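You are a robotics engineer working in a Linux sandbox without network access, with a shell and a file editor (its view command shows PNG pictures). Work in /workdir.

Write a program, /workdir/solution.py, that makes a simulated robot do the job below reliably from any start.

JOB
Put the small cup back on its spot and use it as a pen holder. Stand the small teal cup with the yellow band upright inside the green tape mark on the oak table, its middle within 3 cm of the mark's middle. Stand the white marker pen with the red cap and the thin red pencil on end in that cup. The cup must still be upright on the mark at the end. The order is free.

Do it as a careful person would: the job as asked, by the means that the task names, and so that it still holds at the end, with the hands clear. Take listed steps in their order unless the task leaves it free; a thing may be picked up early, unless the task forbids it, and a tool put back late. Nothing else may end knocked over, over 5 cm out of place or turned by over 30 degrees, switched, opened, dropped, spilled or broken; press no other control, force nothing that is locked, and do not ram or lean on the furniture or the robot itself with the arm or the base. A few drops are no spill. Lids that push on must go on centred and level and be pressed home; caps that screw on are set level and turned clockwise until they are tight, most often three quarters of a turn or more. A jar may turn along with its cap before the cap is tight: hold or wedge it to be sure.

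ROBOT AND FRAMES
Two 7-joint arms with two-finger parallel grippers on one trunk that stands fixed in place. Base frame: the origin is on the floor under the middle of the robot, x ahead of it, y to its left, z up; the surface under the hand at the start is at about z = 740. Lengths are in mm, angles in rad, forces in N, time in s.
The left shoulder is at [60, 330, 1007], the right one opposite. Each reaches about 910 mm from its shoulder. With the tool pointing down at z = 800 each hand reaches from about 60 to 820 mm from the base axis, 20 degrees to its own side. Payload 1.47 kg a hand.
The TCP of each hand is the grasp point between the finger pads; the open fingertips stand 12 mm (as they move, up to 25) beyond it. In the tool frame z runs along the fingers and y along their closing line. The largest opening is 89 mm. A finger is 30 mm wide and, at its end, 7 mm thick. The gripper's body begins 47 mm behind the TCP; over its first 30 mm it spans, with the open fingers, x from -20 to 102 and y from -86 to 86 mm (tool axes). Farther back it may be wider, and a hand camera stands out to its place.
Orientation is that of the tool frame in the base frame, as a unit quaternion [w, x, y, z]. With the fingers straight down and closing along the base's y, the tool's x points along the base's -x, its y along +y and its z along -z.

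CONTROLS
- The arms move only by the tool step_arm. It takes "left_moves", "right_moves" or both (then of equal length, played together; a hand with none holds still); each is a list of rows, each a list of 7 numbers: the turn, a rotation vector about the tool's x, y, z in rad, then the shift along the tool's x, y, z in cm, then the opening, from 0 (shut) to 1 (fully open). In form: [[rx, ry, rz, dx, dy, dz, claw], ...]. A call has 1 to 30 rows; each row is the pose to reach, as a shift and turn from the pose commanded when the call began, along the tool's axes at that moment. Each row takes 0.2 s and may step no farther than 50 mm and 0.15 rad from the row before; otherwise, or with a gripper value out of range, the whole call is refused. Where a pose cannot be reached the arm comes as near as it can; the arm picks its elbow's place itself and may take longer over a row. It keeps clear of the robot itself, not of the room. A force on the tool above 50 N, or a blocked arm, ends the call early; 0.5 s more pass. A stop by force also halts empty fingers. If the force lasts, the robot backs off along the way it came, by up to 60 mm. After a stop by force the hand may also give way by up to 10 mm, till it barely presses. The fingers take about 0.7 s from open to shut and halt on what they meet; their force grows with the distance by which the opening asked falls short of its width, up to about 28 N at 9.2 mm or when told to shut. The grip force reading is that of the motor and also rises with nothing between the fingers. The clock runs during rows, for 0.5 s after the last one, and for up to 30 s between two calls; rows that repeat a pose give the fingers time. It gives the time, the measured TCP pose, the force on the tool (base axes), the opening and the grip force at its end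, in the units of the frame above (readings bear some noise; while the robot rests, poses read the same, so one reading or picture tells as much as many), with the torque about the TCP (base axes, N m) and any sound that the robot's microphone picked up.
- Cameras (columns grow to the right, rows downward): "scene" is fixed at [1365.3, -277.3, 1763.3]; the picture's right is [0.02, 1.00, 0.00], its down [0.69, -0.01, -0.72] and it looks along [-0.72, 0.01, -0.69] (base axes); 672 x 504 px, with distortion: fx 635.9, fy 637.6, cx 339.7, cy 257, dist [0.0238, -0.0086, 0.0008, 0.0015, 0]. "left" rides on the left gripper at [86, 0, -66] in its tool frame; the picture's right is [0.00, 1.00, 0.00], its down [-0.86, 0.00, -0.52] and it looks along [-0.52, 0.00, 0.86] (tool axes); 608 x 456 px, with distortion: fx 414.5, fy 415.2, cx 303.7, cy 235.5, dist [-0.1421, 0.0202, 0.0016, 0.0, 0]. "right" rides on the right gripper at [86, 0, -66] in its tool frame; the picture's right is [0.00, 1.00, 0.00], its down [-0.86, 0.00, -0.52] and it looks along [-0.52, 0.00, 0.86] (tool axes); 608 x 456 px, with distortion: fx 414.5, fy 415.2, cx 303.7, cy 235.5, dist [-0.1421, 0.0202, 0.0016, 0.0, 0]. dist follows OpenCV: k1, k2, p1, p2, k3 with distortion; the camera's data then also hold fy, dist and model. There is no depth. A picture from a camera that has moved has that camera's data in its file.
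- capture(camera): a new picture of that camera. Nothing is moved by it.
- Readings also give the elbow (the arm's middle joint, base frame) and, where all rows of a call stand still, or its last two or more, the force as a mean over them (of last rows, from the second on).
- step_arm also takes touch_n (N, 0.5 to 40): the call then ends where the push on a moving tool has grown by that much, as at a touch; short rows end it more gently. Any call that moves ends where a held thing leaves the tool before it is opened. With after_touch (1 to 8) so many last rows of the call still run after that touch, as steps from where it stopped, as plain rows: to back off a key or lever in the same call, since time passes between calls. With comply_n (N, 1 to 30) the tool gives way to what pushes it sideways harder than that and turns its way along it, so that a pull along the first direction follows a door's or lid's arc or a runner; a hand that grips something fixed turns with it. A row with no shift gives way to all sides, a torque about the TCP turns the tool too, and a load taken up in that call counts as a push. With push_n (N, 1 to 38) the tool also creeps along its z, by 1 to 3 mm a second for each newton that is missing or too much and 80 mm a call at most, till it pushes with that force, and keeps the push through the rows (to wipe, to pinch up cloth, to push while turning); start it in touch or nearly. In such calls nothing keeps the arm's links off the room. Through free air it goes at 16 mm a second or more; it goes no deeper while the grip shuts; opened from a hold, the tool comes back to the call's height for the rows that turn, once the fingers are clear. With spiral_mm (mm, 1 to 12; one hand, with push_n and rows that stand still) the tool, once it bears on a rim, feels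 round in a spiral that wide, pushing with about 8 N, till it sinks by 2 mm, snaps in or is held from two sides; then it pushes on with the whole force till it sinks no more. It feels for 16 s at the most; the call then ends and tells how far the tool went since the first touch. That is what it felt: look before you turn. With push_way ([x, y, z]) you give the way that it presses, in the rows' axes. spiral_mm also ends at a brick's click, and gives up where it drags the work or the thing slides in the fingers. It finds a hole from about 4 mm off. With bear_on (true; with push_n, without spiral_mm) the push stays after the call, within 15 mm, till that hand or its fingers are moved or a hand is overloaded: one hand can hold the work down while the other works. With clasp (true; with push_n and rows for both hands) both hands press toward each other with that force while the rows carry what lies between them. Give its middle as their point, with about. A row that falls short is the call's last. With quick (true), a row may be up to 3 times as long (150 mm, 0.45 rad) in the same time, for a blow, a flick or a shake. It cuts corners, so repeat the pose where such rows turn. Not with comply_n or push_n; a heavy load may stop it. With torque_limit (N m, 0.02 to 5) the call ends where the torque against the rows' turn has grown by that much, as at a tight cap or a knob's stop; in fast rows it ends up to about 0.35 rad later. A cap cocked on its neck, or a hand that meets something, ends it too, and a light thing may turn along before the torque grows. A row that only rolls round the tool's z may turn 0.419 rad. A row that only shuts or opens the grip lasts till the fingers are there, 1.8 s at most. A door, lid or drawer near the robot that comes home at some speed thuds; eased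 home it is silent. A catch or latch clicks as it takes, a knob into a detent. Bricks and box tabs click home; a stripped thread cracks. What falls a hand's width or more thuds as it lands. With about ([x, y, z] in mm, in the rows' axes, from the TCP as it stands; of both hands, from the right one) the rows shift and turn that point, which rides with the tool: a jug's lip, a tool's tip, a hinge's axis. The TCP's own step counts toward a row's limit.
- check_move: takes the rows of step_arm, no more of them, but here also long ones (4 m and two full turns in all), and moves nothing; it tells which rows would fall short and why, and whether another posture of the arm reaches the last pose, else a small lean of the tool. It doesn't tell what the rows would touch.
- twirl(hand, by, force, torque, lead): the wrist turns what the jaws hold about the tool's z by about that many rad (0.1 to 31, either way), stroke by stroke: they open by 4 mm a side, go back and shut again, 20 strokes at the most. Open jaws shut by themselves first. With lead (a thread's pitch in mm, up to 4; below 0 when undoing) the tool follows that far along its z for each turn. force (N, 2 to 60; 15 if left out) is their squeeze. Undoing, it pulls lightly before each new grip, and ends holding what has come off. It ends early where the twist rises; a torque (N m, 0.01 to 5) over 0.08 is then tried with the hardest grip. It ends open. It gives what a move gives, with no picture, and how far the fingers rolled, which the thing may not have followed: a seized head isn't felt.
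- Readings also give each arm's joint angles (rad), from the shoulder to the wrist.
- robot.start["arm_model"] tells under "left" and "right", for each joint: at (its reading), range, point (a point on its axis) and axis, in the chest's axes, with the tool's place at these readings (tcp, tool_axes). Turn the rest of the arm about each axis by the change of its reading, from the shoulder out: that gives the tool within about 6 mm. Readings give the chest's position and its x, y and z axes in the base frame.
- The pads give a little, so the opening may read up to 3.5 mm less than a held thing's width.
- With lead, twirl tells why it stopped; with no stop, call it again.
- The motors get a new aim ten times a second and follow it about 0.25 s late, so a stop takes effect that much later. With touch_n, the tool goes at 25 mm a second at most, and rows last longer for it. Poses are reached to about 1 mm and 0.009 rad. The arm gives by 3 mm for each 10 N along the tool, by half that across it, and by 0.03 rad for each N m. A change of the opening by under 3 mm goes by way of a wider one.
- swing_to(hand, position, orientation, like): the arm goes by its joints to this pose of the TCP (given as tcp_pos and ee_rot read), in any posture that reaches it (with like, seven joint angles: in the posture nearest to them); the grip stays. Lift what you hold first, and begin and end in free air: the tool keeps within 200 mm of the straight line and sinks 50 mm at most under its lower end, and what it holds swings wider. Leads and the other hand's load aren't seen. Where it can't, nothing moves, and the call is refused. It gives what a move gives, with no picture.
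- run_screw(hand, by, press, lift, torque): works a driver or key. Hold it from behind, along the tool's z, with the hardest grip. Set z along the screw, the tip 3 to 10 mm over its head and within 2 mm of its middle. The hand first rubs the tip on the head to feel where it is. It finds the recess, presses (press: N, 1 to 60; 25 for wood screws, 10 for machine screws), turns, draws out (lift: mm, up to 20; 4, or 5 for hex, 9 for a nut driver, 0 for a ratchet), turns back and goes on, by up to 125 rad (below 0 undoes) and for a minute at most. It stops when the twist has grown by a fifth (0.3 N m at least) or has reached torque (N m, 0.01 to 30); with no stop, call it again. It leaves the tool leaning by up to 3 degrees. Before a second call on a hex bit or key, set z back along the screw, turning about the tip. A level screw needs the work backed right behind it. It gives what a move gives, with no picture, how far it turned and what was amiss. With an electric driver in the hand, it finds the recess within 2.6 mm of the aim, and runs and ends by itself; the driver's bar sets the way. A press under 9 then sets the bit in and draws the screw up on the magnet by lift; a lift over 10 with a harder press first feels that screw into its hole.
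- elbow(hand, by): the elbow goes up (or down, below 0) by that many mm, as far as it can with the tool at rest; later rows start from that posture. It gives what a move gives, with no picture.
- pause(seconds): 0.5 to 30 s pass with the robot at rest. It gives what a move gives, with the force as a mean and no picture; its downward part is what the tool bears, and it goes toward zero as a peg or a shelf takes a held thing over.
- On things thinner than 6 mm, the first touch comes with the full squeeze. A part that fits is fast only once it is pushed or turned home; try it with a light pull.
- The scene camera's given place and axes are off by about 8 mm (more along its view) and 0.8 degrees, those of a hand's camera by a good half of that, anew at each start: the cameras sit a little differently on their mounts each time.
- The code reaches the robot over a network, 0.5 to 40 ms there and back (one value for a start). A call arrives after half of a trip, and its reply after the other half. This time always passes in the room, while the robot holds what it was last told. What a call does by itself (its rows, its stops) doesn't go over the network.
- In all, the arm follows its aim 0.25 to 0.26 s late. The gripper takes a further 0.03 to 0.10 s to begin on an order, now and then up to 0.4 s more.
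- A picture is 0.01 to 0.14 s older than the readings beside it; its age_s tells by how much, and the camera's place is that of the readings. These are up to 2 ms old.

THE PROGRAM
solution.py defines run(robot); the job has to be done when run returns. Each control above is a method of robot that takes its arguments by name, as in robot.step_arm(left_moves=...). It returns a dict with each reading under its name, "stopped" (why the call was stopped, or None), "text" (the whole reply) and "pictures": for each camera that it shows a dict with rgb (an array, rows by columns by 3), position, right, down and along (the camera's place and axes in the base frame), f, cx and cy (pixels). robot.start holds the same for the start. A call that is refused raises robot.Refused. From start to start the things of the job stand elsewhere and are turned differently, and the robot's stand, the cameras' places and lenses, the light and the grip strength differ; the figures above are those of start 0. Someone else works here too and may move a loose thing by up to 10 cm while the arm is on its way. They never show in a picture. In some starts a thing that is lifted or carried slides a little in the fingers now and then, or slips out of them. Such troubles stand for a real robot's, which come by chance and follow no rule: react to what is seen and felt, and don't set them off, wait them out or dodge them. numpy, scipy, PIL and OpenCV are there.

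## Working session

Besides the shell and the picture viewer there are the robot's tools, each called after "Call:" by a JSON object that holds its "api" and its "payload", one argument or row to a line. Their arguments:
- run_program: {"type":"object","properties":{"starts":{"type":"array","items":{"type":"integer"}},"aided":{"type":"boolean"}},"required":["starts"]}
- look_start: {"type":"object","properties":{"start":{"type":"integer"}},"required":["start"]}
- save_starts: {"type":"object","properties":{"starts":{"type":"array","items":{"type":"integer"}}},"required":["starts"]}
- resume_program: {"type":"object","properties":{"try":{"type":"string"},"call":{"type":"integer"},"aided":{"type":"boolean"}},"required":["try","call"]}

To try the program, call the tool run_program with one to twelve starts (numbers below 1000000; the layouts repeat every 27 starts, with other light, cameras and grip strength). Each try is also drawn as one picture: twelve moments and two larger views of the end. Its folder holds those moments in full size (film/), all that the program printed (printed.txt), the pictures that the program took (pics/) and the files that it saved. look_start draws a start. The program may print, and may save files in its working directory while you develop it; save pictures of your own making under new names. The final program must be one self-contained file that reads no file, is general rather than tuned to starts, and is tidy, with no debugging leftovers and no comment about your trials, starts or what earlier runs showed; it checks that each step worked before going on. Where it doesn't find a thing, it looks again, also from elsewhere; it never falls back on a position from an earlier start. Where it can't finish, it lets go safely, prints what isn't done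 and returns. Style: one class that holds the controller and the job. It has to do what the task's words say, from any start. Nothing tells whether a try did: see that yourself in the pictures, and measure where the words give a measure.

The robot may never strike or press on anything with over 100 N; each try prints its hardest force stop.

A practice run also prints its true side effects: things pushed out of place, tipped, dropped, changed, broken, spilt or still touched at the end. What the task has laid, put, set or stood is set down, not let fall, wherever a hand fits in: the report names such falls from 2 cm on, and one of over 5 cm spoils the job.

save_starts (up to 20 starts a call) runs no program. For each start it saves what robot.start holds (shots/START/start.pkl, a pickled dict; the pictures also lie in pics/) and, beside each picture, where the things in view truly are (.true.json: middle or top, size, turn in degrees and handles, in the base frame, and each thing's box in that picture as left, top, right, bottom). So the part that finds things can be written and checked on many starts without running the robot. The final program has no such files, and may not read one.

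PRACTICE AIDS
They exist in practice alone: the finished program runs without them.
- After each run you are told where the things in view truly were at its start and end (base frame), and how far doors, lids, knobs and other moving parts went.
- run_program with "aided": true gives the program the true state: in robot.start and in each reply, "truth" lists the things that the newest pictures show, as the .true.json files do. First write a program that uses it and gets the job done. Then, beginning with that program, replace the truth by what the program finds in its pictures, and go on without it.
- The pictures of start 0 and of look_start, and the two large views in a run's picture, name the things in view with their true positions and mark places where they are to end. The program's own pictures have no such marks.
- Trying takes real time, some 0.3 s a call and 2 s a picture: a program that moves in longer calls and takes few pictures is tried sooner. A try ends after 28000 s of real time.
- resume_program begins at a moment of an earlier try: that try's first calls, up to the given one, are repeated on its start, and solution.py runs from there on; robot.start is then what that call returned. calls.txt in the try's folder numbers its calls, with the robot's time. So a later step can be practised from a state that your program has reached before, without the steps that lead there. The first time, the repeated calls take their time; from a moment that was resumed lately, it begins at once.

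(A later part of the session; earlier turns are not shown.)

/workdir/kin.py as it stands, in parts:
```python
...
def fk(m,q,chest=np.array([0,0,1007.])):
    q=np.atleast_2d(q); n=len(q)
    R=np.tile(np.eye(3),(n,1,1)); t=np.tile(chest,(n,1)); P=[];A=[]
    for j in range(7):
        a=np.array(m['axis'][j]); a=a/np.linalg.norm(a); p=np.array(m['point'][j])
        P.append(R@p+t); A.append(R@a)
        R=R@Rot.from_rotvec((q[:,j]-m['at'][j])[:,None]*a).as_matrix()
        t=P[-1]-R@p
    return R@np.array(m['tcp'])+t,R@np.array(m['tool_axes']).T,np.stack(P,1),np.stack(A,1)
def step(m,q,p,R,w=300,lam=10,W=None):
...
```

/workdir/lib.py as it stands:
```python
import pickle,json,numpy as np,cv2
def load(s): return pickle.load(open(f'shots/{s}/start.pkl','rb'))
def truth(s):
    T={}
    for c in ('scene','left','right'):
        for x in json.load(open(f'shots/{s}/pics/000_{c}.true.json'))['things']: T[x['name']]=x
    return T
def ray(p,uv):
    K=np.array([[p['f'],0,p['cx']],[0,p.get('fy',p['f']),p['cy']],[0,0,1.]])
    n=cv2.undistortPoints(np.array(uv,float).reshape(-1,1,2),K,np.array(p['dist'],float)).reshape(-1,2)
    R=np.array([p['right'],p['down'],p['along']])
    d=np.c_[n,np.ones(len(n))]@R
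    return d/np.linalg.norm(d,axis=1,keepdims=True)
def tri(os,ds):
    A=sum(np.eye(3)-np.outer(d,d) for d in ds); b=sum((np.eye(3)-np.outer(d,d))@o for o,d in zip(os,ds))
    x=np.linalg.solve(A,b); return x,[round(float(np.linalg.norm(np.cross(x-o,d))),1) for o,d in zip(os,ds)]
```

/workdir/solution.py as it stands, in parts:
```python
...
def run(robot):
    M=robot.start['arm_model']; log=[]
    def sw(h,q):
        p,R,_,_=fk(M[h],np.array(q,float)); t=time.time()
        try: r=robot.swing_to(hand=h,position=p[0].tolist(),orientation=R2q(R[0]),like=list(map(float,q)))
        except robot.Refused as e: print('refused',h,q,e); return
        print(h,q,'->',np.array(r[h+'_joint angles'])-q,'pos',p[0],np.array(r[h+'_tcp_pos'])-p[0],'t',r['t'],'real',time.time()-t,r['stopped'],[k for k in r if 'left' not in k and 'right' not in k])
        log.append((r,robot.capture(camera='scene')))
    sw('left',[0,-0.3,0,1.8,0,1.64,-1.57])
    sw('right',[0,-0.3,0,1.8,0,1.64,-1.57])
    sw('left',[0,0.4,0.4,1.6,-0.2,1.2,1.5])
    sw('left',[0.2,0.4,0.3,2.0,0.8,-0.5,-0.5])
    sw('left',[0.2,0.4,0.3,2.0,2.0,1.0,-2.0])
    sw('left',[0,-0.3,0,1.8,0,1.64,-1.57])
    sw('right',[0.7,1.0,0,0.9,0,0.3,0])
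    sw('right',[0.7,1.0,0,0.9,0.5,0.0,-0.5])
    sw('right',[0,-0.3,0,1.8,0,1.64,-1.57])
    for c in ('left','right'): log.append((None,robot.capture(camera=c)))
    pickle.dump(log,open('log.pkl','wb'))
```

View /workdir/v/a.png

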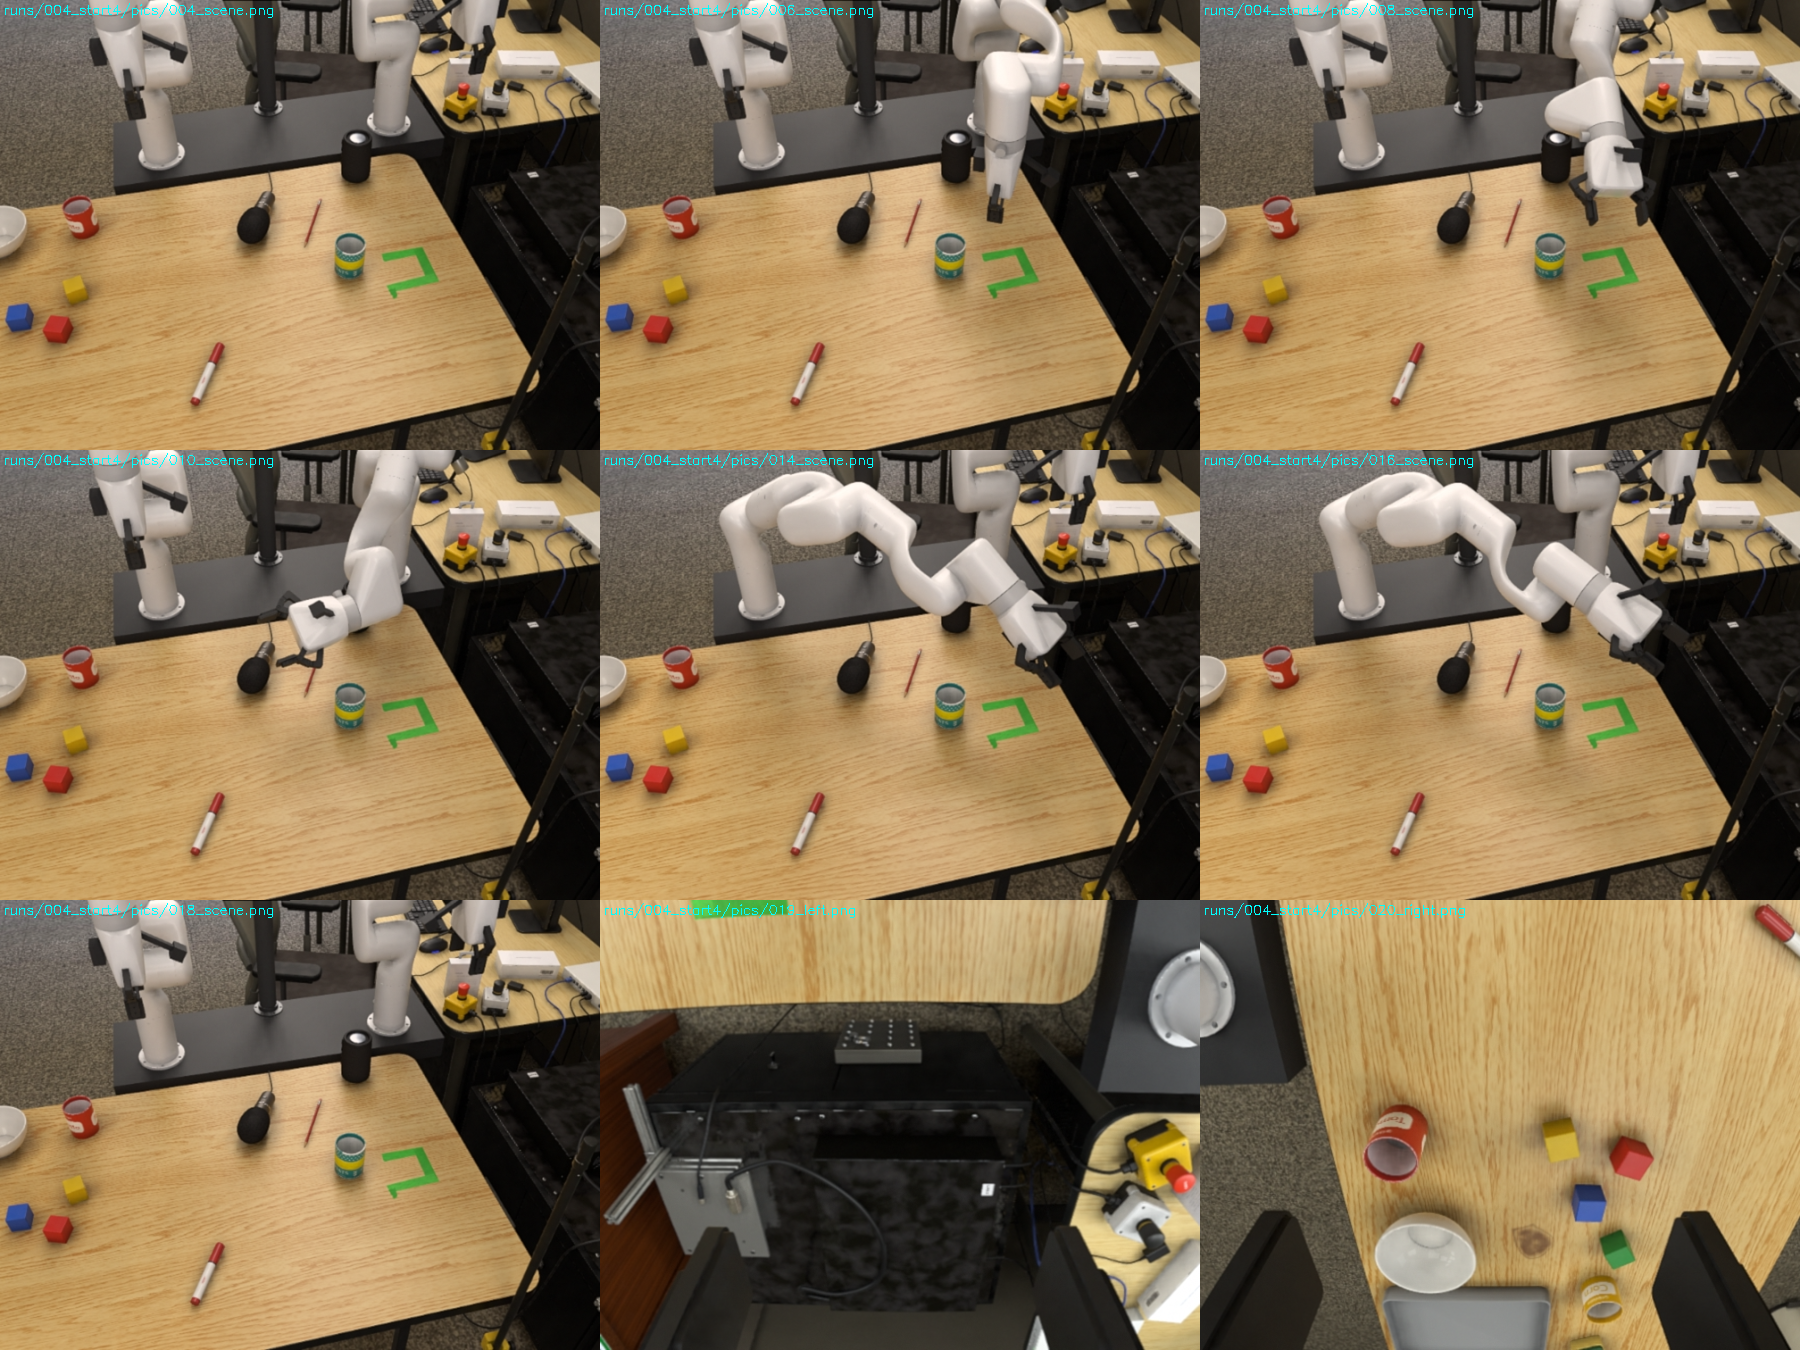

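```bash
mkdir -p /workdir/src; cd /workdir/src; cat > head.py <<'E'
"""Stand the small cup on its tape mark and stand the marker pen and the pencil in it.

Lengths are in mm, angles in rad, places in the base frame. The cup and both pens are
cylinders. A cylinder's state is (x, y, z, heading, roll, lean): the middle of its foot,
then its turns about z, x and y. With lean 0 it stands; with lean pi/2 it lies with its
top toward the heading. A grip is the tool's pose in the frame of the thing it holds.
"""
import itertools

import cv2
import numpy as np
from scipy import ndimage, optimize
from scipy.spatial.transform import Rotation, Slerp

HANDS = ("left", "right")
PENS = ("marker", "pencil")
TABLE = 740.0
LENGTH = {"cup": 81.0, "marker": 135.0, "pencil": 172.0}
RADIUS = {"cup": 33.0, "marker": 9.0, "pencil": 4.0}
CUP_BORE = 30.0
CUP_FLOOR = 4.0
WIDE = 89.0
OPENING = {"cup": WIDE, "marker": 44.0, "pencil": 34.0}
HOVER = 95.0
UP = np.array([0.0, 0.0, 1.0])


class PenHolderJob:
    """Sees the table, plans the arms' ways and does the job step by step."""

    def __init__(self, robot):
        self.robot = robot
        self.now = robot.start
        self.model = robot.start["arm_model"]
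        self.aim = {hand: self.tool_pose(hand) for hand in HANDS}
        self.opening = {hand: WIDE for hand in HANDS}
        self.held = None
        self.where = {}
        self.mark = None

    # ---------------------------------------------------------------- geometry

    @staticmethod
    def frames(states):
        """The 4 x 4 poses of cylinder states."""
        states = np.asarray(states, float)
        flat = states.reshape(-1, 6)
        poses = np.tile(np.eye(4), (len(flat), 1, 1))
        poses[:, :3, :3] = Rotation.from_euler("ZXY", flat[:, 3:]).as_matrix()
        poses[:, :3, 3] = flat[:, :3]
        return poses.reshape(*states.shape[:-1], 4, 4)

    @staticmethod
    def state_of(pose):
        return np.r_[pose[:3, 3], Rotation.from_matrix(pose[:3, :3]).as_euler("ZXY")]

    @staticmethod
    def placed(poses, points):
        """Points given in the frames of poses, in the base frame."""
        return points @ np.swapaxes(poses[..., :3, :3], -1, -2) + poses[..., None, :3, 3]

    @staticmethod
    def shifted(poses, shift):
        poses = np.array(poses)
        poses[..., :3, 3] += shift
        return poses

    def backed_off(self, poses, distance):
        """Tool poses drawn back along the fingers."""
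        return self.shifted(poses, -distance * poses[..., :3, 2])

    @staticmethod
    def wrapped(angle):
        return (angle + np.pi) % (2 * np.pi) - np.pi

    @staticmethod
    def combinations(*values):
        return np.stack(np.meshgrid(*values, indexing="ij"), -1).reshape(-1, len(values)).astype(float)

    def axis_points(self, name, states, count):
        return self.placed(self.frames(states), np.linspace(0, LENGTH[name], count)[:, None] * UP)

    def end_for_end(self, name, state):
        """The state of a lying thing with its other end as the foot."""
        top = self.axis_points(name, state, 2)[1]
        return np.r_[top, self.wrapped(state[3] + np.pi), 0.0, state[5]]

    @staticmethod
    def cylinder_distance(points, foot, top, radius):
        length = np.linalg.norm(top - foot)
        offset = points - (foot + top) / 2
        along = offset @ ((top - foot) / length)
        beyond = np.abs(along) - length / 2
        beside = np.sqrt(np.maximum((offset ** 2).sum(-1) - along ** 2, 0)) - radius
        inside = np.minimum(np.maximum(beyond, beside), 0)
        return np.hypot(np.maximum(beyond, 0), np.maximum(beside, 0)) + inside

E
cat > motion.py <<'E'
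    # -------------------------------------------------------------- kinematics

    def tool_pose(self, hand):
        pose = np.eye(4)
        pose[:3, :3] = Rotation.from_quat(np.roll(self.now[f"{hand}_ee_rot"], -1)).as_matrix()
        pose[:3, 3] = self.now[f"{hand}_tcp_pos"]
        return pose

    def joints(self, hand):
        return np.array(self.now[f"{hand}_joint angles"], float)

    def forward(self, hand, joints):
        """Tool poses, joint places and joint axes for rows of joint angles."""
        model = self.model[hand]
        turn = np.tile(np.eye(3), (len(joints), 1, 1))
        shift = np.array(self.robot.start["chest position"], float)
        places, axes = [], []
        for point, axis, angle in zip(np.array(model["point"]), np.array(model["axis"]), (joints - model["at"]).T):
            places.append(turn @ point + shift)
            axes.append(turn @ axis)
            turn = turn @ Rotation.from_rotvec(angle[:, None] * axis).as_matrix()
            shift = places[-1] - turn @ point
        poses = np.tile(np.eye(4), (len(joints), 1, 1))
        poses[:, :3, :3] = turn @ np.transpose(model["tool_axes"])
        poses[:, :3, 3] = turn @ np.array(model["tcp"]) + shift
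        return poses, np.stack(places, 1), np.stack(axes, 1)

    def track(self, hand, joints, goals, rounds, free=1.0):
        """Bring the tool to goals by the least joint motion, as the arm does; also tells the miss."""
        lever = 300.0
        for remaining in range(rounds, -1, -1):
            poses, places, axes = self.forward(hand, joints)
            turn = goals[:, :3, :3] @ np.swapaxes(poses[:, :3, :3], 1, 2)
            sine = (turn - np.swapaxes(turn, 1, 2))[:, [2, 0, 1], [1, 2, 0]] / 2
            size = np.linalg.norm(sine, axis=1) + 1e-9
            angle = np.arctan2(size, (np.trace(turn, axis1=1, axis2=2) - 1) / 2)
            error = np.c_[goals[:, :3, 3] - poses[:, :3, 3], lever * sine * (angle / size)[:, None]]
            if not remaining:
                break
            slopes = np.concatenate([np.cross(axes, poses[:, None, :3, 3] - places), lever * axes], 2) * free
            square = np.swapaxes(slopes, 1, 2) @ slopes + 100 * np.eye(6)
            step = (slopes @ np.linalg.solve(square, error[..., None]))[..., 0]
            joints = joints + step / np.maximum(1, np.abs(step).max(1, keepdims=True) / 0.5)
        return joints, np.linalg.norm(error, axis=1)

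    def postures(self, hand, goals):
        """Postures that reach tool poses, with several places of the elbow: goal numbers and joints."""
        choices = self.combinations(range(len(goals)), (-1.0, -0.5, 0.0, 0.5), (1.0, -0.6))
        index = choices[:, 0].astype(int)
        wrist = self.backed_off(goals, 247.0)[index, :2, 3] - self.model[hand]["point"][0][:2]
        bearing = np.arctan2(wrist[:, 1], wrist[:, 0]) * self.model[hand]["axis"][0][2]
        joints = np.tile([0.0, 0.5, 0.0, 1.8, 0.0, 0.0, 0.0], (len(index), 1))
        joints[:, 0] = bearing - 0.7 * choices[:, 1]
        joints[:, [2, 5]] = choices[:, 1:]
        joints, miss = self.track(hand, joints, goals[index], 24, free=(np.arange(7) != 2)[:, None])
        return index[miss < 1], self.wrapped(joints[miss < 1])

    def rehearse(self, hand, joints, paths):
        """The postures that the arm would go through along paths of tool poses, and if it keeps to them."""
        passed, keeps = [], np.ones(len(joints), bool)
        for goals in np.swapaxes(paths, 0, 1):
            joints, miss = self.track(hand, joints, goals, 3)
            passed.append(joints)
            keeps &= miss < 3
        return np.stack(passed, 1), keeps

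    # --------------------------------------------------------------- clearance

    @staticmethod
    def finger_reach(gap):
        """How far the fingertips stand beyond the TCP at an opening."""
        return 25.2 - 0.0024 * (gap - 16) ** 2

    def hand_balls(self, gap):
        """Balls (x, y, z, radius) that cover the hand, in the tool frame; the first eight are the pads."""
        tip, sides = self.finger_reach(gap), (-1, 1)
        balls = [(x, s * (gap / 2 + 5), tip - z, 7) for x in (-9, 9) for z in (6, 20) for s in sides]
        for s in sides:
            balls += [(0, s * (gap / 2 + 8), tip - z, 15) for z in (34, 52)]
            balls += [(0, s * (47 + 0.36 * gap), -38 - 0.29 * gap, 11), (0, s * (29 + 0.45 * gap), -28 - 0.2 * gap, 11)]
            balls += [(x, s * 40, -58, 14) for x in (-10, 18)] + [(4, s * 22, -76, 32), (2, s * 16, -110, 37)]
        balls += [(0, 0, z, 44) for z in (-150, -190, -230, -265)]
        return np.array(balls + [(-42, 0, -97, 27), (93, 0, -79, 23), (60, 0, -106, 14)], float)

    def room_at(self, points, ignore):
        """How far points are from whatever stands on the table."""
        room = self.clutter_distance(points)
        for name, state in self.where.items():
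            if name not in ignore:
                room = np.minimum(room, self.cylinder_distance(points, *self.axis_points(name, state, 2), RADIUS[name]))
        return room

    def robot_parts(self, hand):
        """Cylinders round the parts of the robot that this hand could meet."""
        other = HANDS[hand == "left"]
        poses, places, _ = self.forward(other, self.joints(other)[None])
        shoulder, elbow, wrist = places[0, [0, 3, 4]]
        parts = [(top - 300 * UP, top + 70 * UP, 75) for top in (shoulder, shoulder * [1, -1, 1])]
        gripper = self.placed(poses[0], np.array([[20, 0, 25], [20, 0, -300]]))
        return parts + [(shoulder, elbow + 60 * UP, 105), (elbow, wrist, 85), (*gripper, 95)]

    @staticmethod
    def shortage(have, need, want):
        """0 where there is as much as wanted, 1 where just what is needed, endless below that."""
        return np.where(have < need, np.inf, np.clip((want - have) / (want - need), 0, 1) ** 2)

    def strain(self, hand, joints, gap, ignore=()):
        """The cost of postures: nearness to joint limits, things, the table and the unseen room."""
        shape, joints = joints.shape[:-1], joints.reshape(-1, 7)
        poses, places, axes = self.forward(hand, joints)
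        low, high = np.transpose(self.model[hand]["range"])
        low[3], high[5] = 0.45, 2.5  # the stretched elbow; the hand folded against the forearm
        cost = 3 * self.shortage(np.minimum(joints - low, high - joints), 0.15, 0.6).sum(1)

        shoulder, elbow, wrist = places[:, 0], places[:, 3], places[:, 4]
        links = [a + t * (b - a) for a, b in ((shoulder, elbow), (elbow, wrist)) for t in (0.4, 0.7)]
        links += [elbow + s * axes[:, 3] for s in (-55, 55)] + [wrist + s * axes[:, 5] for s in (-40, 40)]
        balls = self.hand_balls(gap)
        points = np.concatenate([np.stack(links, 1), self.placed(poses, balls[:, :3])], 1)
        radii = np.r_[np.full(len(links), 50.0), balls[:, 3]]
        arm, pads = len(links), len(links) + 8

        room = self.room_at(points, ignore) - radii
        height = points[..., 2] - TABLE - radii
        cost += 4 * self.shortage(room[:, arm:].min(1), 1, 20)
        cost += 2 * self.shortage(height[:, pads:].min(1), 4, 16)
        cost += 4 * self.shortage(np.minimum(room, height)[:, :arm].min(1), 8, 50)
        for part in self.robot_parts(hand):
            cost += self.shortage((self.cylinder_distance(points, *part) - radii)[:, 2:].min(1), 10, 50)
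        # Off the table nothing is known of the room, so there the arm keeps within its shoulder's width.
        outboard = np.abs(points[..., 1]) - np.abs(shoulder[:, None, 1])
        astray = np.minimum(outboard, self.table_distance(points)) + radii
        cost += 4 * self.shortage(-astray[:, :arm].max(1), -85, -25)
        cost += 2 * self.shortage(-astray[:, arm:].max(1), -110, -20)
        return cost.reshape(shape)

    # ---------------------------------------------------------------- planning

    def grips(self, name):
        """The ways to hold a thing near its top, and the cost of each."""
        grips, costs = [], []
        slants = {"cup": (0, 25, 45, 60, 75), "marker": (90, 75, 60, 50), "pencil": (90, 80, 70)}[name]
        for slant, flip in itertools.product(np.radians(slants), (0.0, np.pi)):
            sine, cosine = np.sin(slant), np.cos(slant)
            if name == "cup":
                level, depth, cost = LENGTH[name] - 20, 3.0, slant
            else:
                level = LENGTH[name] - (24 if name == "marker" else 32)
                depth = (25 * sine + 13 * cosine + 1 - RADIUS[name]) / sine
                cost = 25 * cosine ** 2 / RADIUS[name]
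            pose = self.frames([-depth * sine, 0, level + depth * cosine, 0, 0, np.pi - slant])
            grips.append(pose @ self.frames([0, 0, 0, flip, 0, 0]))
            costs.append(cost)
        return np.array(grips), np.array(costs)

    def stances(self, name):
        """The states that all describe a thing as it stands or lies now."""
        state = self.where[name]
        if state[5] < 1:
            return self.combinations(*state[:3], np.radians(np.arange(-180, 180, 20)), 0, 0)
        ends = [state] if name == "cup" else [state, self.end_for_end(name, state)]
        rolls = (0.0,) if name == "pencil" else (0.0, -0.15, 0.15)
        return np.array([[*end[:4], roll, end[5]] for end in ends for roll in rolls])

    def load_of(self, name):
        """The thing and whatever travels with it."""
        return [name] + [pen for pen in PENS if name == "cup" and self.in_cup(pen)]

    def load_room(self, name, states):
        """The room round a carried thing."""
        if name == "cup":
            ring = np.linspace(0, 2 * np.pi, 8, endpoint=False)
            points, radius = np.array([(25 * np.cos(a), 25 * np.sin(a), z) for a in ring for z in (8, 40, 73)]), 10
        else:
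            points, radius = np.linspace(0, LENGTH[name], 12)[:, None] * UP, RADIUS[name]
        return self.room_at(self.placed(self.frames(states), points), self.load_of(name)).min(-1) - radius

    def picks(self, name, hand):
        """The better ways for a hand to take a thing: its state, the grip, the hovering posture, the cost."""
        stances, (grips, grip_costs) = self.stances(name), self.grips(name)
        stance, grip = self.combinations(range(len(stances)), range(len(grips))).astype(int).T
        tools = self.frames(stances[stance]) @ grips[grip]
        index, joints = self.postures(hand, tools)
        if not len(index):
            return None
        stance, grip = stance[index], grip[index]
        ways = np.stack([self.backed_off(tools[index], d) for d in np.linspace(0, HOVER, 4)], 1)
        passed, keeps = self.rehearse(hand, joints, ways)
        cost = np.where(keeps, self.strain(hand, passed, OPENING[name], [name]).max(1), np.inf)
        cost += grip_costs[grip] + 10 * np.abs(stances[stance, 4]) + 0.15 * np.abs(joints[:, [2, 4, 6]]).sum(1)
        order = np.argsort(cost)[:np.isfinite(cost).sum()]
        best = np.concatenate([order[grip[order] == g][:6] for g in range(len(grips))])
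        return (stances[stance[best]], grips[grip[best]], passed[best, -1], cost[best]) if len(best) else None

    @staticmethod
    def routes(starts, goals, lifts, entry, steps):
        """States along which a thing is lifted, carried to entry above its goal and lowered there."""
        share = np.linspace(0, 1, steps)
        way = starts[:, None] + share[:, None] * (goals - starts)[:, None]
        first = np.maximum(starts[:, 2], TABLE + lifts)
        last = np.maximum(goals[:, 2] + entry, TABLE + lifts)
        way[..., 2] = first[:, None] + np.minimum(share / 0.6, 1) * (last - first)[:, None]
        return np.concatenate([starts[:, None], way, (way[:, -1:] + goals[:, None]) / 2, goals[:, None]], 1)

    def plan_carry(self, name, hand, picks, target):
        """The best pick and its route to one of the target's states: cost, pick number, route; or None."""
        (starts, grips, joints, pick_costs), (goals, goal_costs, entry) = picks, target
        pick, goal, winding = self.combinations(range(len(starts)), range(len(goals)), (-1, 0, 1)).astype(int).T
        turn = self.wrapped(goals[goal, 3] - starts[pick, 3]) + 2 * np.pi * winding
        ends = goals[goal]
        ends[:, 3] = starts[pick, 3] + turn
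        cost = pick_costs[pick] + goal_costs[goal] + 0.3 * np.abs(turn)
        wrists = self.backed_off(self.frames(ends) @ grips[pick], 247.0)[:, :2, 3]
        cost[(np.abs(turn) > 4.4) | (np.linalg.norm(wrists - self.model[hand]["point"][0][:2], axis=1) > 725)] = np.inf

        def tried(rows, lifts, steps):
            ways = self.routes(starts[pick[rows]], ends[rows], lifts, entry, steps)
            passed, keeps = self.rehearse(hand, joints[pick[rows]], self.frames(ways) @ grips[pick[rows], None])
            return ways, passed, np.where(keeps, cost[rows], np.inf)

        load, gap = self.load_of(name), OPENING[name]
        rows = np.argsort(cost)[:max(1, min(3000, np.isfinite(cost).sum()))]
        _, passed, rough = tried(rows, 40.0, 7)
        rough += self.strain(hand, passed[:, [-3, -1]], gap, load).max(1)
        rows = rows[np.argsort(rough)[:60]]
        lifts = np.tile([36.0, 70.0, 115.0, 170.0], len(rows))
        rows = np.repeat(rows, 4)
        ways, passed, total = tried(rows, lifts, 24)
        total += self.strain(hand, passed[:, 1:], gap, load).max(1) + lifts / 60
        total += 3 * self.shortage(self.load_room(name, ways[:, 2:-2]).min(1), 2, 18)
        best = np.argmin(total)
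        return (total[best], pick[rows[best]], ways[best]) if np.isfinite(total[best]) else None

    def plan(self, name, target):
        """The hand, the thing's state, the grip and the hovering posture that best bring it to a target."""
        plans = []
        for hand in HANDS:
            picks = self.picks(name, hand)
            carry = picks and self.plan_carry(name, hand, picks, target)
            if carry:
                plans.append((carry[0], hand, *(part[carry[1]] for part in picks[:3])))
        return min(plans, key=lambda plan: plan[0])[1:] if plans else None

    def target_mark(self, name):
        """A target is: the states in which a thing may end, their costs, and the height to come down from."""
        goals = self.combinations(*self.mark, TABLE, np.radians(np.arange(-180, 180, 20)), 0, 0)
        return goals, self.shortage(self.load_room(name, goals), 0, 10), 30.0

    def target_cup(self, name):
        """Places on the cup's floor, leaning a little away from the hand and clear of the other pen."""
        heading, aside = self.combinations(np.radians(np.arange(-180, 180, 15)), (0, -16, 16)).T
        feet = self.placed(self.frames(np.c_[np.tile(self.where["cup"][:3], (len(heading), 1)), heading, 0 * aside, 0 * aside]),
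                           np.stack([0 * aside - 6, aside, 0 * aside + CUP_FLOOR], 1)[:, None])[:, 0]
        goals = np.c_[feet, heading, 0 * aside, 0 * aside + 0.16]
        costs, entry = np.abs(aside) / 16, LENGTH["cup"] + 22
        for pen in PENS:
            if pen != name and self.in_cup(pen):
                line = self.axis_points(name, goals, 24)
                swept = np.concatenate([line, line[:, :1] + np.linspace(0, entry, 16)[:, None] * UP], 1)
                apart = self.cylinder_distance(swept, *self.axis_points(pen, self.where[pen], 2), RADIUS[pen])
                costs += 12 * self.shortage(apart.min(1) - RADIUS[name], -8, 10)
        return goals, costs, entry

    def target_aside(self, name):
        """Free places between the arms, away from the mark."""
        lying = name != "cup"
        goals = self.combinations(np.arange(380, 700, 60), np.arange(-240, 241, 60), TABLE + lying * RADIUS[name],
                                  np.radians(np.arange(-180, 180, 45)), 0, lying * np.pi / 2)
        line = self.axis_points(name, goals, 5)
        room = np.min([self.load_room(name, goals), -self.table_distance(line).max(1) - RADIUS[name],
                       np.linalg.norm(line[..., :2] - self.mark, axis=2).min(1) - 60], 0)
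        costs = 4 * self.shortage(room, 20, 90) + np.linalg.norm(line[:, 2, :2] - (520, 0), axis=1) / 100
        best = np.argsort(costs)[:60]
        return goals[best], costs[best], 30.0

    # ------------------------------------------------------------------ moving

    def swing(self, hand, goal):
        """Take the empty hand to a posture by its joints, over a higher way if the direct one isn't clear."""
        start = self.joints(hand)
        if np.abs(goal - start).max() < 0.08:
            return
        ends = np.array([start, goal])
        poses = self.forward(hand, ends)[0]
        ways = [[start, goal]]
        for height in (90, 180):
            raised = self.track(hand, ends, self.shifted(self.backed_off(poses, 30), height * UP), 8)[0]
            ways += [[start, raised[0], goal], [start, raised[1], goal], [start, *raised, goal]]
        ways.append([start, self.rest[hand], goal])
        costs = []
        for way in ways:
            passed = np.concatenate([np.linspace(a, b, 24) for a, b in zip(way, way[1:])])
            strains = self.strain(hand, passed[2:], self.opening[hand])
            costs.append(np.minimum(strains, 30).max() + np.isinf(strains).sum() + 0.7 * len(way))
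        if min(costs) > 30 and np.isfinite(self.strain(hand, start, self.opening[hand])):
            raise RuntimeError(f"the {hand} arm has no clear way")
        way = ways[int(np.argmin(costs))]
        for a, b in zip(way, way[1:]):
            stops = np.linspace(a, b, 2 + int(np.abs(b - a)[:6].max() / 1.3))[1:]
            for joints, pose in zip(stops, self.forward(hand, stops)[0]):
                quaternion = np.roll(Rotation.from_matrix(pose[:3, :3]).as_quat(), 1)
                self.now = self.robot.swing_to(hand=hand, position=pose[:3, 3].tolist(),
                                               orientation=quaternion.tolist(), like=joints.tolist())
                self.aim[hand] = self.tool_pose(hand) if self.now["stopped"] else pose
                if self.now["stopped"]:
                    raise RuntimeError(self.now["stopped"])

    def move(self, hand, poses, speed=120.0, touch=None):
        """Lead the tool through poses. With touch, stop at that force and tell whether it was met."""
        poses = np.array([self.aim[hand], *poses])
        turns = Rotation.from_matrix(poses[:, :3, :3])
        legs = np.maximum(np.linalg.norm(np.diff(poses[:, :3, 3], axis=0), axis=1) / (0.2 * speed),
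                          (turns[:-1].inv() * turns[1:]).magnitude() / 0.1)
        marks = np.r_[0, np.cumsum(legs + 1e-6)]
        times = np.linspace(0, marks[-1], int(marks[-1]) + 2)[1:]
        path = np.tile(np.eye(4), (len(times), 1, 1))
        path[:, :3, :3] = Slerp(marks, turns)(times).as_matrix()
        path[:, :3, 3] = np.transpose([np.interp(times, marks, values) for values in poses[:, :3, 3].T])
        for part in np.array_split(path, (len(path) + 29) // 30):
            steps = np.linalg.inv(self.aim[hand]) @ part
            rows = np.c_[Rotation.from_matrix(steps[:, :3, :3]).as_rotvec(), steps[:, :3, 3] / 10,
                         np.full(len(part), self.opening[hand] / WIDE)]
            self.now = self.robot.step_arm(**{f"{hand}_moves": rows.tolist()}, **({"touch_n": touch} if touch else {}))
            reached = self.tool_pose(hand)
            short = np.linalg.norm((reached - part[-1])[:3] * [150, 150, 150, 1]) > 12
            self.aim[hand] = reached if short or self.now["stopped"] else part[-1]
            if self.held and not self.grips_it(hand, self.held[0]):
                name, self.held = self.held[0], None
                raise RuntimeError(f"the {name} has left the fingers")
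            if self.now["stopped"] and touch:
                return True
            if self.now["stopped"] or short:
                raise RuntimeError(self.now["stopped"] or f"the {hand} hand fell short of its way")
        return False

    def set_fingers(self, hand, gap, rows=1):
        gaps = np.linspace(self.now[f"{hand}_finger_gap"], gap, rows + 1)[1:].clip(0, WIDE)
        self.opening[hand] = gap
        self.now = self.robot.step_arm(**{f"{hand}_moves": [[0.0] * 6 + [float(g / WIDE)] for g in (*gaps, gap)]})

    def grips_it(self, hand, name):
        return 1.5 * RADIUS[name] - 4 < self.now[f"{hand}_finger_gap"] < 2 * RADIUS[name] + 8

    # ----------------------------------------------------------------- the job

    def on_mark(self):
        cup = self.where.get("cup")
        return cup is not None and self.mark is not None and cup[5] < 1 and np.linalg.norm(cup[:2] - self.mark) < 18

    def in_cup(self, pen):
        return pen in self.where and self.where[pen][5] < 1

    def follow_stance(self, name, stance):
        """The stance after a new look at the thing, or None if the thing is no longer about there."""
        state = self.where.get(name)
        if state is None or abs(state[5] - stance[5]) > 0.5:
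            return None
        if stance[5] < 1:
            options = [np.r_[state[:3], stance[3:]]]
        else:
            options = [np.r_[end[:4], stance[4:]] for end in (state, self.end_for_end(name, state))]
        for option in options:
            moved = self.axis_points(name, option, 2) - self.axis_points(name, stance, 2)
            if np.linalg.norm(moved, axis=1).max() < 22:
                return option
        return None

    def take(self, name, hand, stance, grip, hover):
        """Come down on a thing, looking at it on the way, and grip it."""
        self.swing(hand, hover)
        for distance in (50.0 if name == "cup" else 25.0, None):
            self.look_closely(name, hand)
            stance = self.follow_stance(name, stance)
            if stance is None:
                raise RuntimeError(f"the {name} is no longer where it was")
            tool = self.frames(stance) @ grip
            if distance:
                self.opening[hand] = OPENING[name]
                self.move(hand, [self.backed_off(tool, distance)], speed=80)
        if name == "cup":
            self.move(hand, [self.backed_off(tool, 48)])
            if self.move(hand, [tool], speed=25, touch=4):
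                raise RuntimeError("the fingers met something on their way round the cup")
        else:
            self.move(hand, [self.shifted(tool, 20 * UP)])
            if not self.move(hand, [self.shifted(tool, 5 * UP)], speed=25, touch=3):
                self.move(hand, [self.shifted(tool, -6 * UP)], speed=7, touch=3)
            if self.aim[hand][2, 3] > tool[2, 3] + 4.5 + 30 * abs(stance[4]):
                raise RuntimeError(f"the fingers met something above the table at the {name}")
            growth = self.finger_reach(2 * RADIUS[name]) - self.finger_reach(OPENING[name])
            self.move(hand, [self.shifted(self.aim[hand], (growth + 0.7) * UP)])
        self.set_fingers(hand, 0.0, rows=5)
        if not self.grips_it(hand, name):
            raise RuntimeError(f"the fingers missed the {name}")
        grip = np.linalg.inv(self.frames(stance)) @ self.aim[hand]
        grip[1, 3] = 0.0
        self.held = (name, hand, grip)

    def held_state(self):
        _, hand, grip = self.held
        return self.state_of(self.aim[hand] @ np.linalg.inv(grip))

    def carry(self, target):
        """Carry the held thing to above the target, until a look shows it there; gives its state to be."""
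        name, hand, _ = self.held
        for _ in range(5):
            grip, state = self.held[2], self.held_state()
            plan = self.plan_carry(name, hand, (state[None], grip[None], self.joints(hand)[None], np.zeros(1)), target(name))
            if not plan:
                raise RuntimeError(f"there is no clear way for the {name}")
            route = plan[2]
            self.move(hand, self.frames(route[1:-2]) @ grip, speed=110)
            if target != self.target_cup:
                return route[-1]
            cup = self.where["cup"]
            self.look_at_load()
            if np.linalg.norm(self.where["cup"][:2] - cup[:2]) < 8 and np.linalg.norm(self.held_state()[:3] - route[-3, :3]) < 12:
                return route[-1] + np.r_[self.where["cup"][:2] - cup[:2], 0, 0, 0, 0]
        raise RuntimeError(f"the {name} doesn't stay above the cup")

    def lower(self, goal):
        """Lower the held thing until it bears on what is below; tells how far above the goal that was."""
        name, hand, grip = self.held
        tool = self.frames(goal) @ grip
        self.move(hand, [self.shifted(tool, (self.held_state()[2] - goal[2]) * UP)], speed=60)
        if not self.move(hand, [self.shifted(tool, 12 * UP)], speed=25, touch=2):
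            self.move(hand, [self.shifted(tool, -14 * UP)], speed=8, touch=2)
        return self.aim[hand][2, 3] - tool[2, 3]

    def let_go(self):
        (name, hand, _), state = self.held, self.held_state()
        self.held, self.where[name] = None, state
        self.set_fingers(hand, OPENING[name], rows=5)
        self.move(hand, [self.backed_off(self.aim[hand], 70)], speed=80)

    def bring(self, name, target):
        """Take a thing and set it down at the target, or aside if no hand can get it there at once."""
        plan = self.plan(name, target(name))
        if not plan:
            target = self.target_aside
            plan = self.plan(name, target(name))
        if not plan:
            raise RuntimeError(f"no hand can get at the {name}")
        self.take(name, *plan)
        height = self.lower(self.carry(target))
        print('lowered',name,height)
        self.let_go()

E
cat > aided.py <<'E'
    def note(self, reply):
        for x in reply.get('truth', []): self.T[x['name']] = x
    def from_truth(self):
        for c in ('scene',): self.note(self.robot.capture(camera=c))
        self.set_truth()
    def set_truth(self):
        T=self.T
        self.mark=np.array(T['green tape mark']['top'][:2])
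        for n,k in (('cup','small cup'),('marker','marker pen'),('pencil','pencil')):
            if self.held and self.held[0]==n: continue
            c=np.array(T[k]['centre']); a=np.radians(T[k]['yaw'])
            if n=='cup': self.where[n]=np.r_[c[:2],TABLE,0,0,0]
            elif c[2]<765: self.where[n]=np.r_[c[:2]-LENGTH[n]/2*np.array([np.cos(a),np.sin(a)]),TABLE+RADIUS[n],a,0,np.pi/2]
        s=1 if T['green tape mark']['yaw']>0 else -1
        P=lambda x,y,z: np.r_[self.mark+s*np.array([x-617,y-195]),z]
        self.solids=[(P(264,169,740),P(264,169,885),50),(P(472,-153,783),P(388,-112,771),46),(P(388,-112,768),P(300,-68,760),30),(P(310,-530,740),P(310,-530,830),45)]
        self.tab=np.sort([P(200,-1170,0)[:2],P(950,325,0)[:2]],0)
    def clutter_distance(self,p): return np.min([self.cylinder_distance(p,*s) for s in self.solids],0)
    def table_distance(self,p): return np.maximum(self.tab[0]-p[...,:2],p[...,:2]-self.tab[1]).max(-1)
    def look_closely(self,name,hand):
        self.note(self.robot.capture(camera=hand)); self.set_truth()
    def look_at_load(self):
        for h in HANDS: self.note(self.robot.capture(camera=h))
        self.from_truth()
    def rests(self):
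        self.rest={}
        for hand,s in zip(HANDS,(1,-1)):
            eye=np.array([430,300*s,1300.]); z=np.array([590,70*s,740])-eye; z/=np.linalg.norm(z)
            x=np.cross([-1,0,0],z); x/=np.linalg.norm(x); cam=np.eye(4); cam[:3]=np.c_[x,np.cross(z,x),z,eye]
            mount=np.eye(4); mount[:3]=np.c_[[0,1,0],[-.856,0,-.517],[-.517,0,.856],[86,0,-66]]
            i,q=self.postures(hand,(cam@np.linalg.inv(mount))[None]); self.rest[hand]=q[np.argmin(np.abs(q[:,[2,4]]).sum(1))]
    def run(self):
        self.T={}; self.note(self.robot.start); self.set_truth(); self.rests()
        for h in HANDS: self.swing(h,self.rest[h])
        for attempt in range(8):
            try:
                for h in HANDS:
                    if self.opening[h]<WIDE: self.set_fingers(h,WIDE)
                    self.swing(h,self.rest[h])
                self.look_at_load()
                if not self.on_mark(): self.bring('cup',self.target_mark)
                elif not self.in_cup('marker'): self.bring('marker',self.target_cup)
                elif not self.in_cup('pencil'): self.bring('pencil',self.target_cup)
                else: print('done'); return
            except (RuntimeError,self.robot.Refused) as e:
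                print('TROUBLE',self.now['t'],e)
                if self.held: return
                self.look_at_load()
                for h in HANDS:
                    if self.aim[h][2,3]<850: self.move(h,[self.backed_off(self.aim[h],70)])


def run(robot):
    PenHolderJob(robot).run()
E
cat > logwrap.py <<'E'


_run = run
def run(robot):
    import pickle, time
    log=[('start',{},robot.start)]
    class Proxy:
        def __getattr__(self,k):
            v=getattr(robot,k)
            if k in('start','Refused'): return v
            def f(**a):
                r=v(**a); log.append((k,a,r)); return r
            return f
    t=time.time()
    try: _run(Proxy())
    finally:
        pickle.dump(log,open('log.pkl','wb')); print('real',round(time.time()-t),'cpu',round(time.process_time()))
E
cd ..; cat src/head.py src/motion.py src/aided.py > dev_aided.py
cat > mock.py <<'E'
import numpy as np, sys, time, copy
from lib import *
import dev_aided as S
from scipy.spatial.transform import Rotation as Rot
np.set_printoptions(precision=2,suppress=True,linewidth=200)
class R0:
    class Refused(Exception): pass
def job(s,T=None):
    r=R0(); r.start=load(s); j=S.PenHolderJob(r); j.T=T or truth(s); j.set_truth(); j.rests(); j.now=dict(j.now)
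    for h in S.HANDS: j.now[h+'_joint angles']=j.rest[h]
    return j
def go(j,verbose=True):
    ok=[]
    for name,tg in (('cup',j.target_mark),('marker',j.target_cup),('pencil',j.target_cup)):
        t=time.time(); res=[]
        for h in S.HANDS:
            p=j.picks(name,h); c=p and j.plan_carry(name,h,p,tg(name))
            if c: res.append((c[0],h,p,c))
        ok.append(bool(res))
        if not res:
            if verbose: print('   ',name,'NO PLAN')
            if name=='cup': j.where['cup']=np.r_[j.mark,740,0,0,0]
            continue
        cost,h,p,c=min(res,key=lambda r:r[0]); g=p[1][c[1]]; route=c[2]
        qs,k=j.rehearse(h,p[2][c[1]][None],(j.frames(route)@g)[None]); el=j.forward(h,qs[0])[1][:,3]
        if verbose: print('   ',name,[round(r[0],1) for r in res],h,'slant',round(np.degrees(np.arccos(-g[2,2]))),'camtop',g[2,0]>0,'roll',route[0,4],'lift',route[1,2]-740,'head',np.degrees(route[[0,-1],3]).round(),'q',qs[0,0],qs[0,-1],'elb',np.abs(el[:,1]).max().round(),'t',round(time.time()-t,1))
        j.where[name]=route[-1]+([0,0,0,0,0,.17] if name!='cup' else 0)
    return ok
if __name__=='__main__':
    for s in map(int,sys.argv[1:]):
        j=job(s); print(s,j.rest['left'],j.forward('left',j.rest['left'][None])[0][0,:3,3]) if s==0 else print(s); go(j)
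E
export OMP_NUM_THREADS=1; time python mock.py $(seq 0 26) | sed 's/np.float64//g'
```

```text
0 [ 0.11 -0.97  0.    2.51  0.27  0.76  0.17] [ 417.61  259.08 1200.38]
    cup [(1.9)] right slant 45 camtop False roll 0.0 lift 36.0 head [-120. -140.] q [ 0.8   0.22  0.    2.37 -0.18  1.33 -0.13] [ 0.26  0.77 -0.34  1.55 -0.28  1.46 -0.65] elb 288.0 t 1.5
    marker [(1.3)] right slant 75 camtop True roll 0.0 lift 36.0 head [-12. -45.] q [ 1.09  0.87 -1.    1.81  0.86  1.25 -0.06] [ 1.15  0.8  -0.88  2.62  0.95 -0.65  0.41] elb 153.0 t 1.5
    pencil [(5.0)] right slant 80 camtop False roll 0.0 lift 36.0 head [-168.  -60.] q [ 0.9   0.95 -0.99  1.77  1.1   0.86 -0.79] [ 1.56  1.24 -1.44  2.55 -0.24  0.09 -1.38] elb 215.0 t 0.7
1
    cup [(1.3)] right slant 25 camtop False roll 0.0 lift 36.0 head [-140. -140.] q [ 0.99  0.24 -0.5   2.27  0.03  1.09 -0.23] [ 0.46  0.74 -0.6   1.61  0.1   1.22 -0.82] elb 267.0 t 1.4
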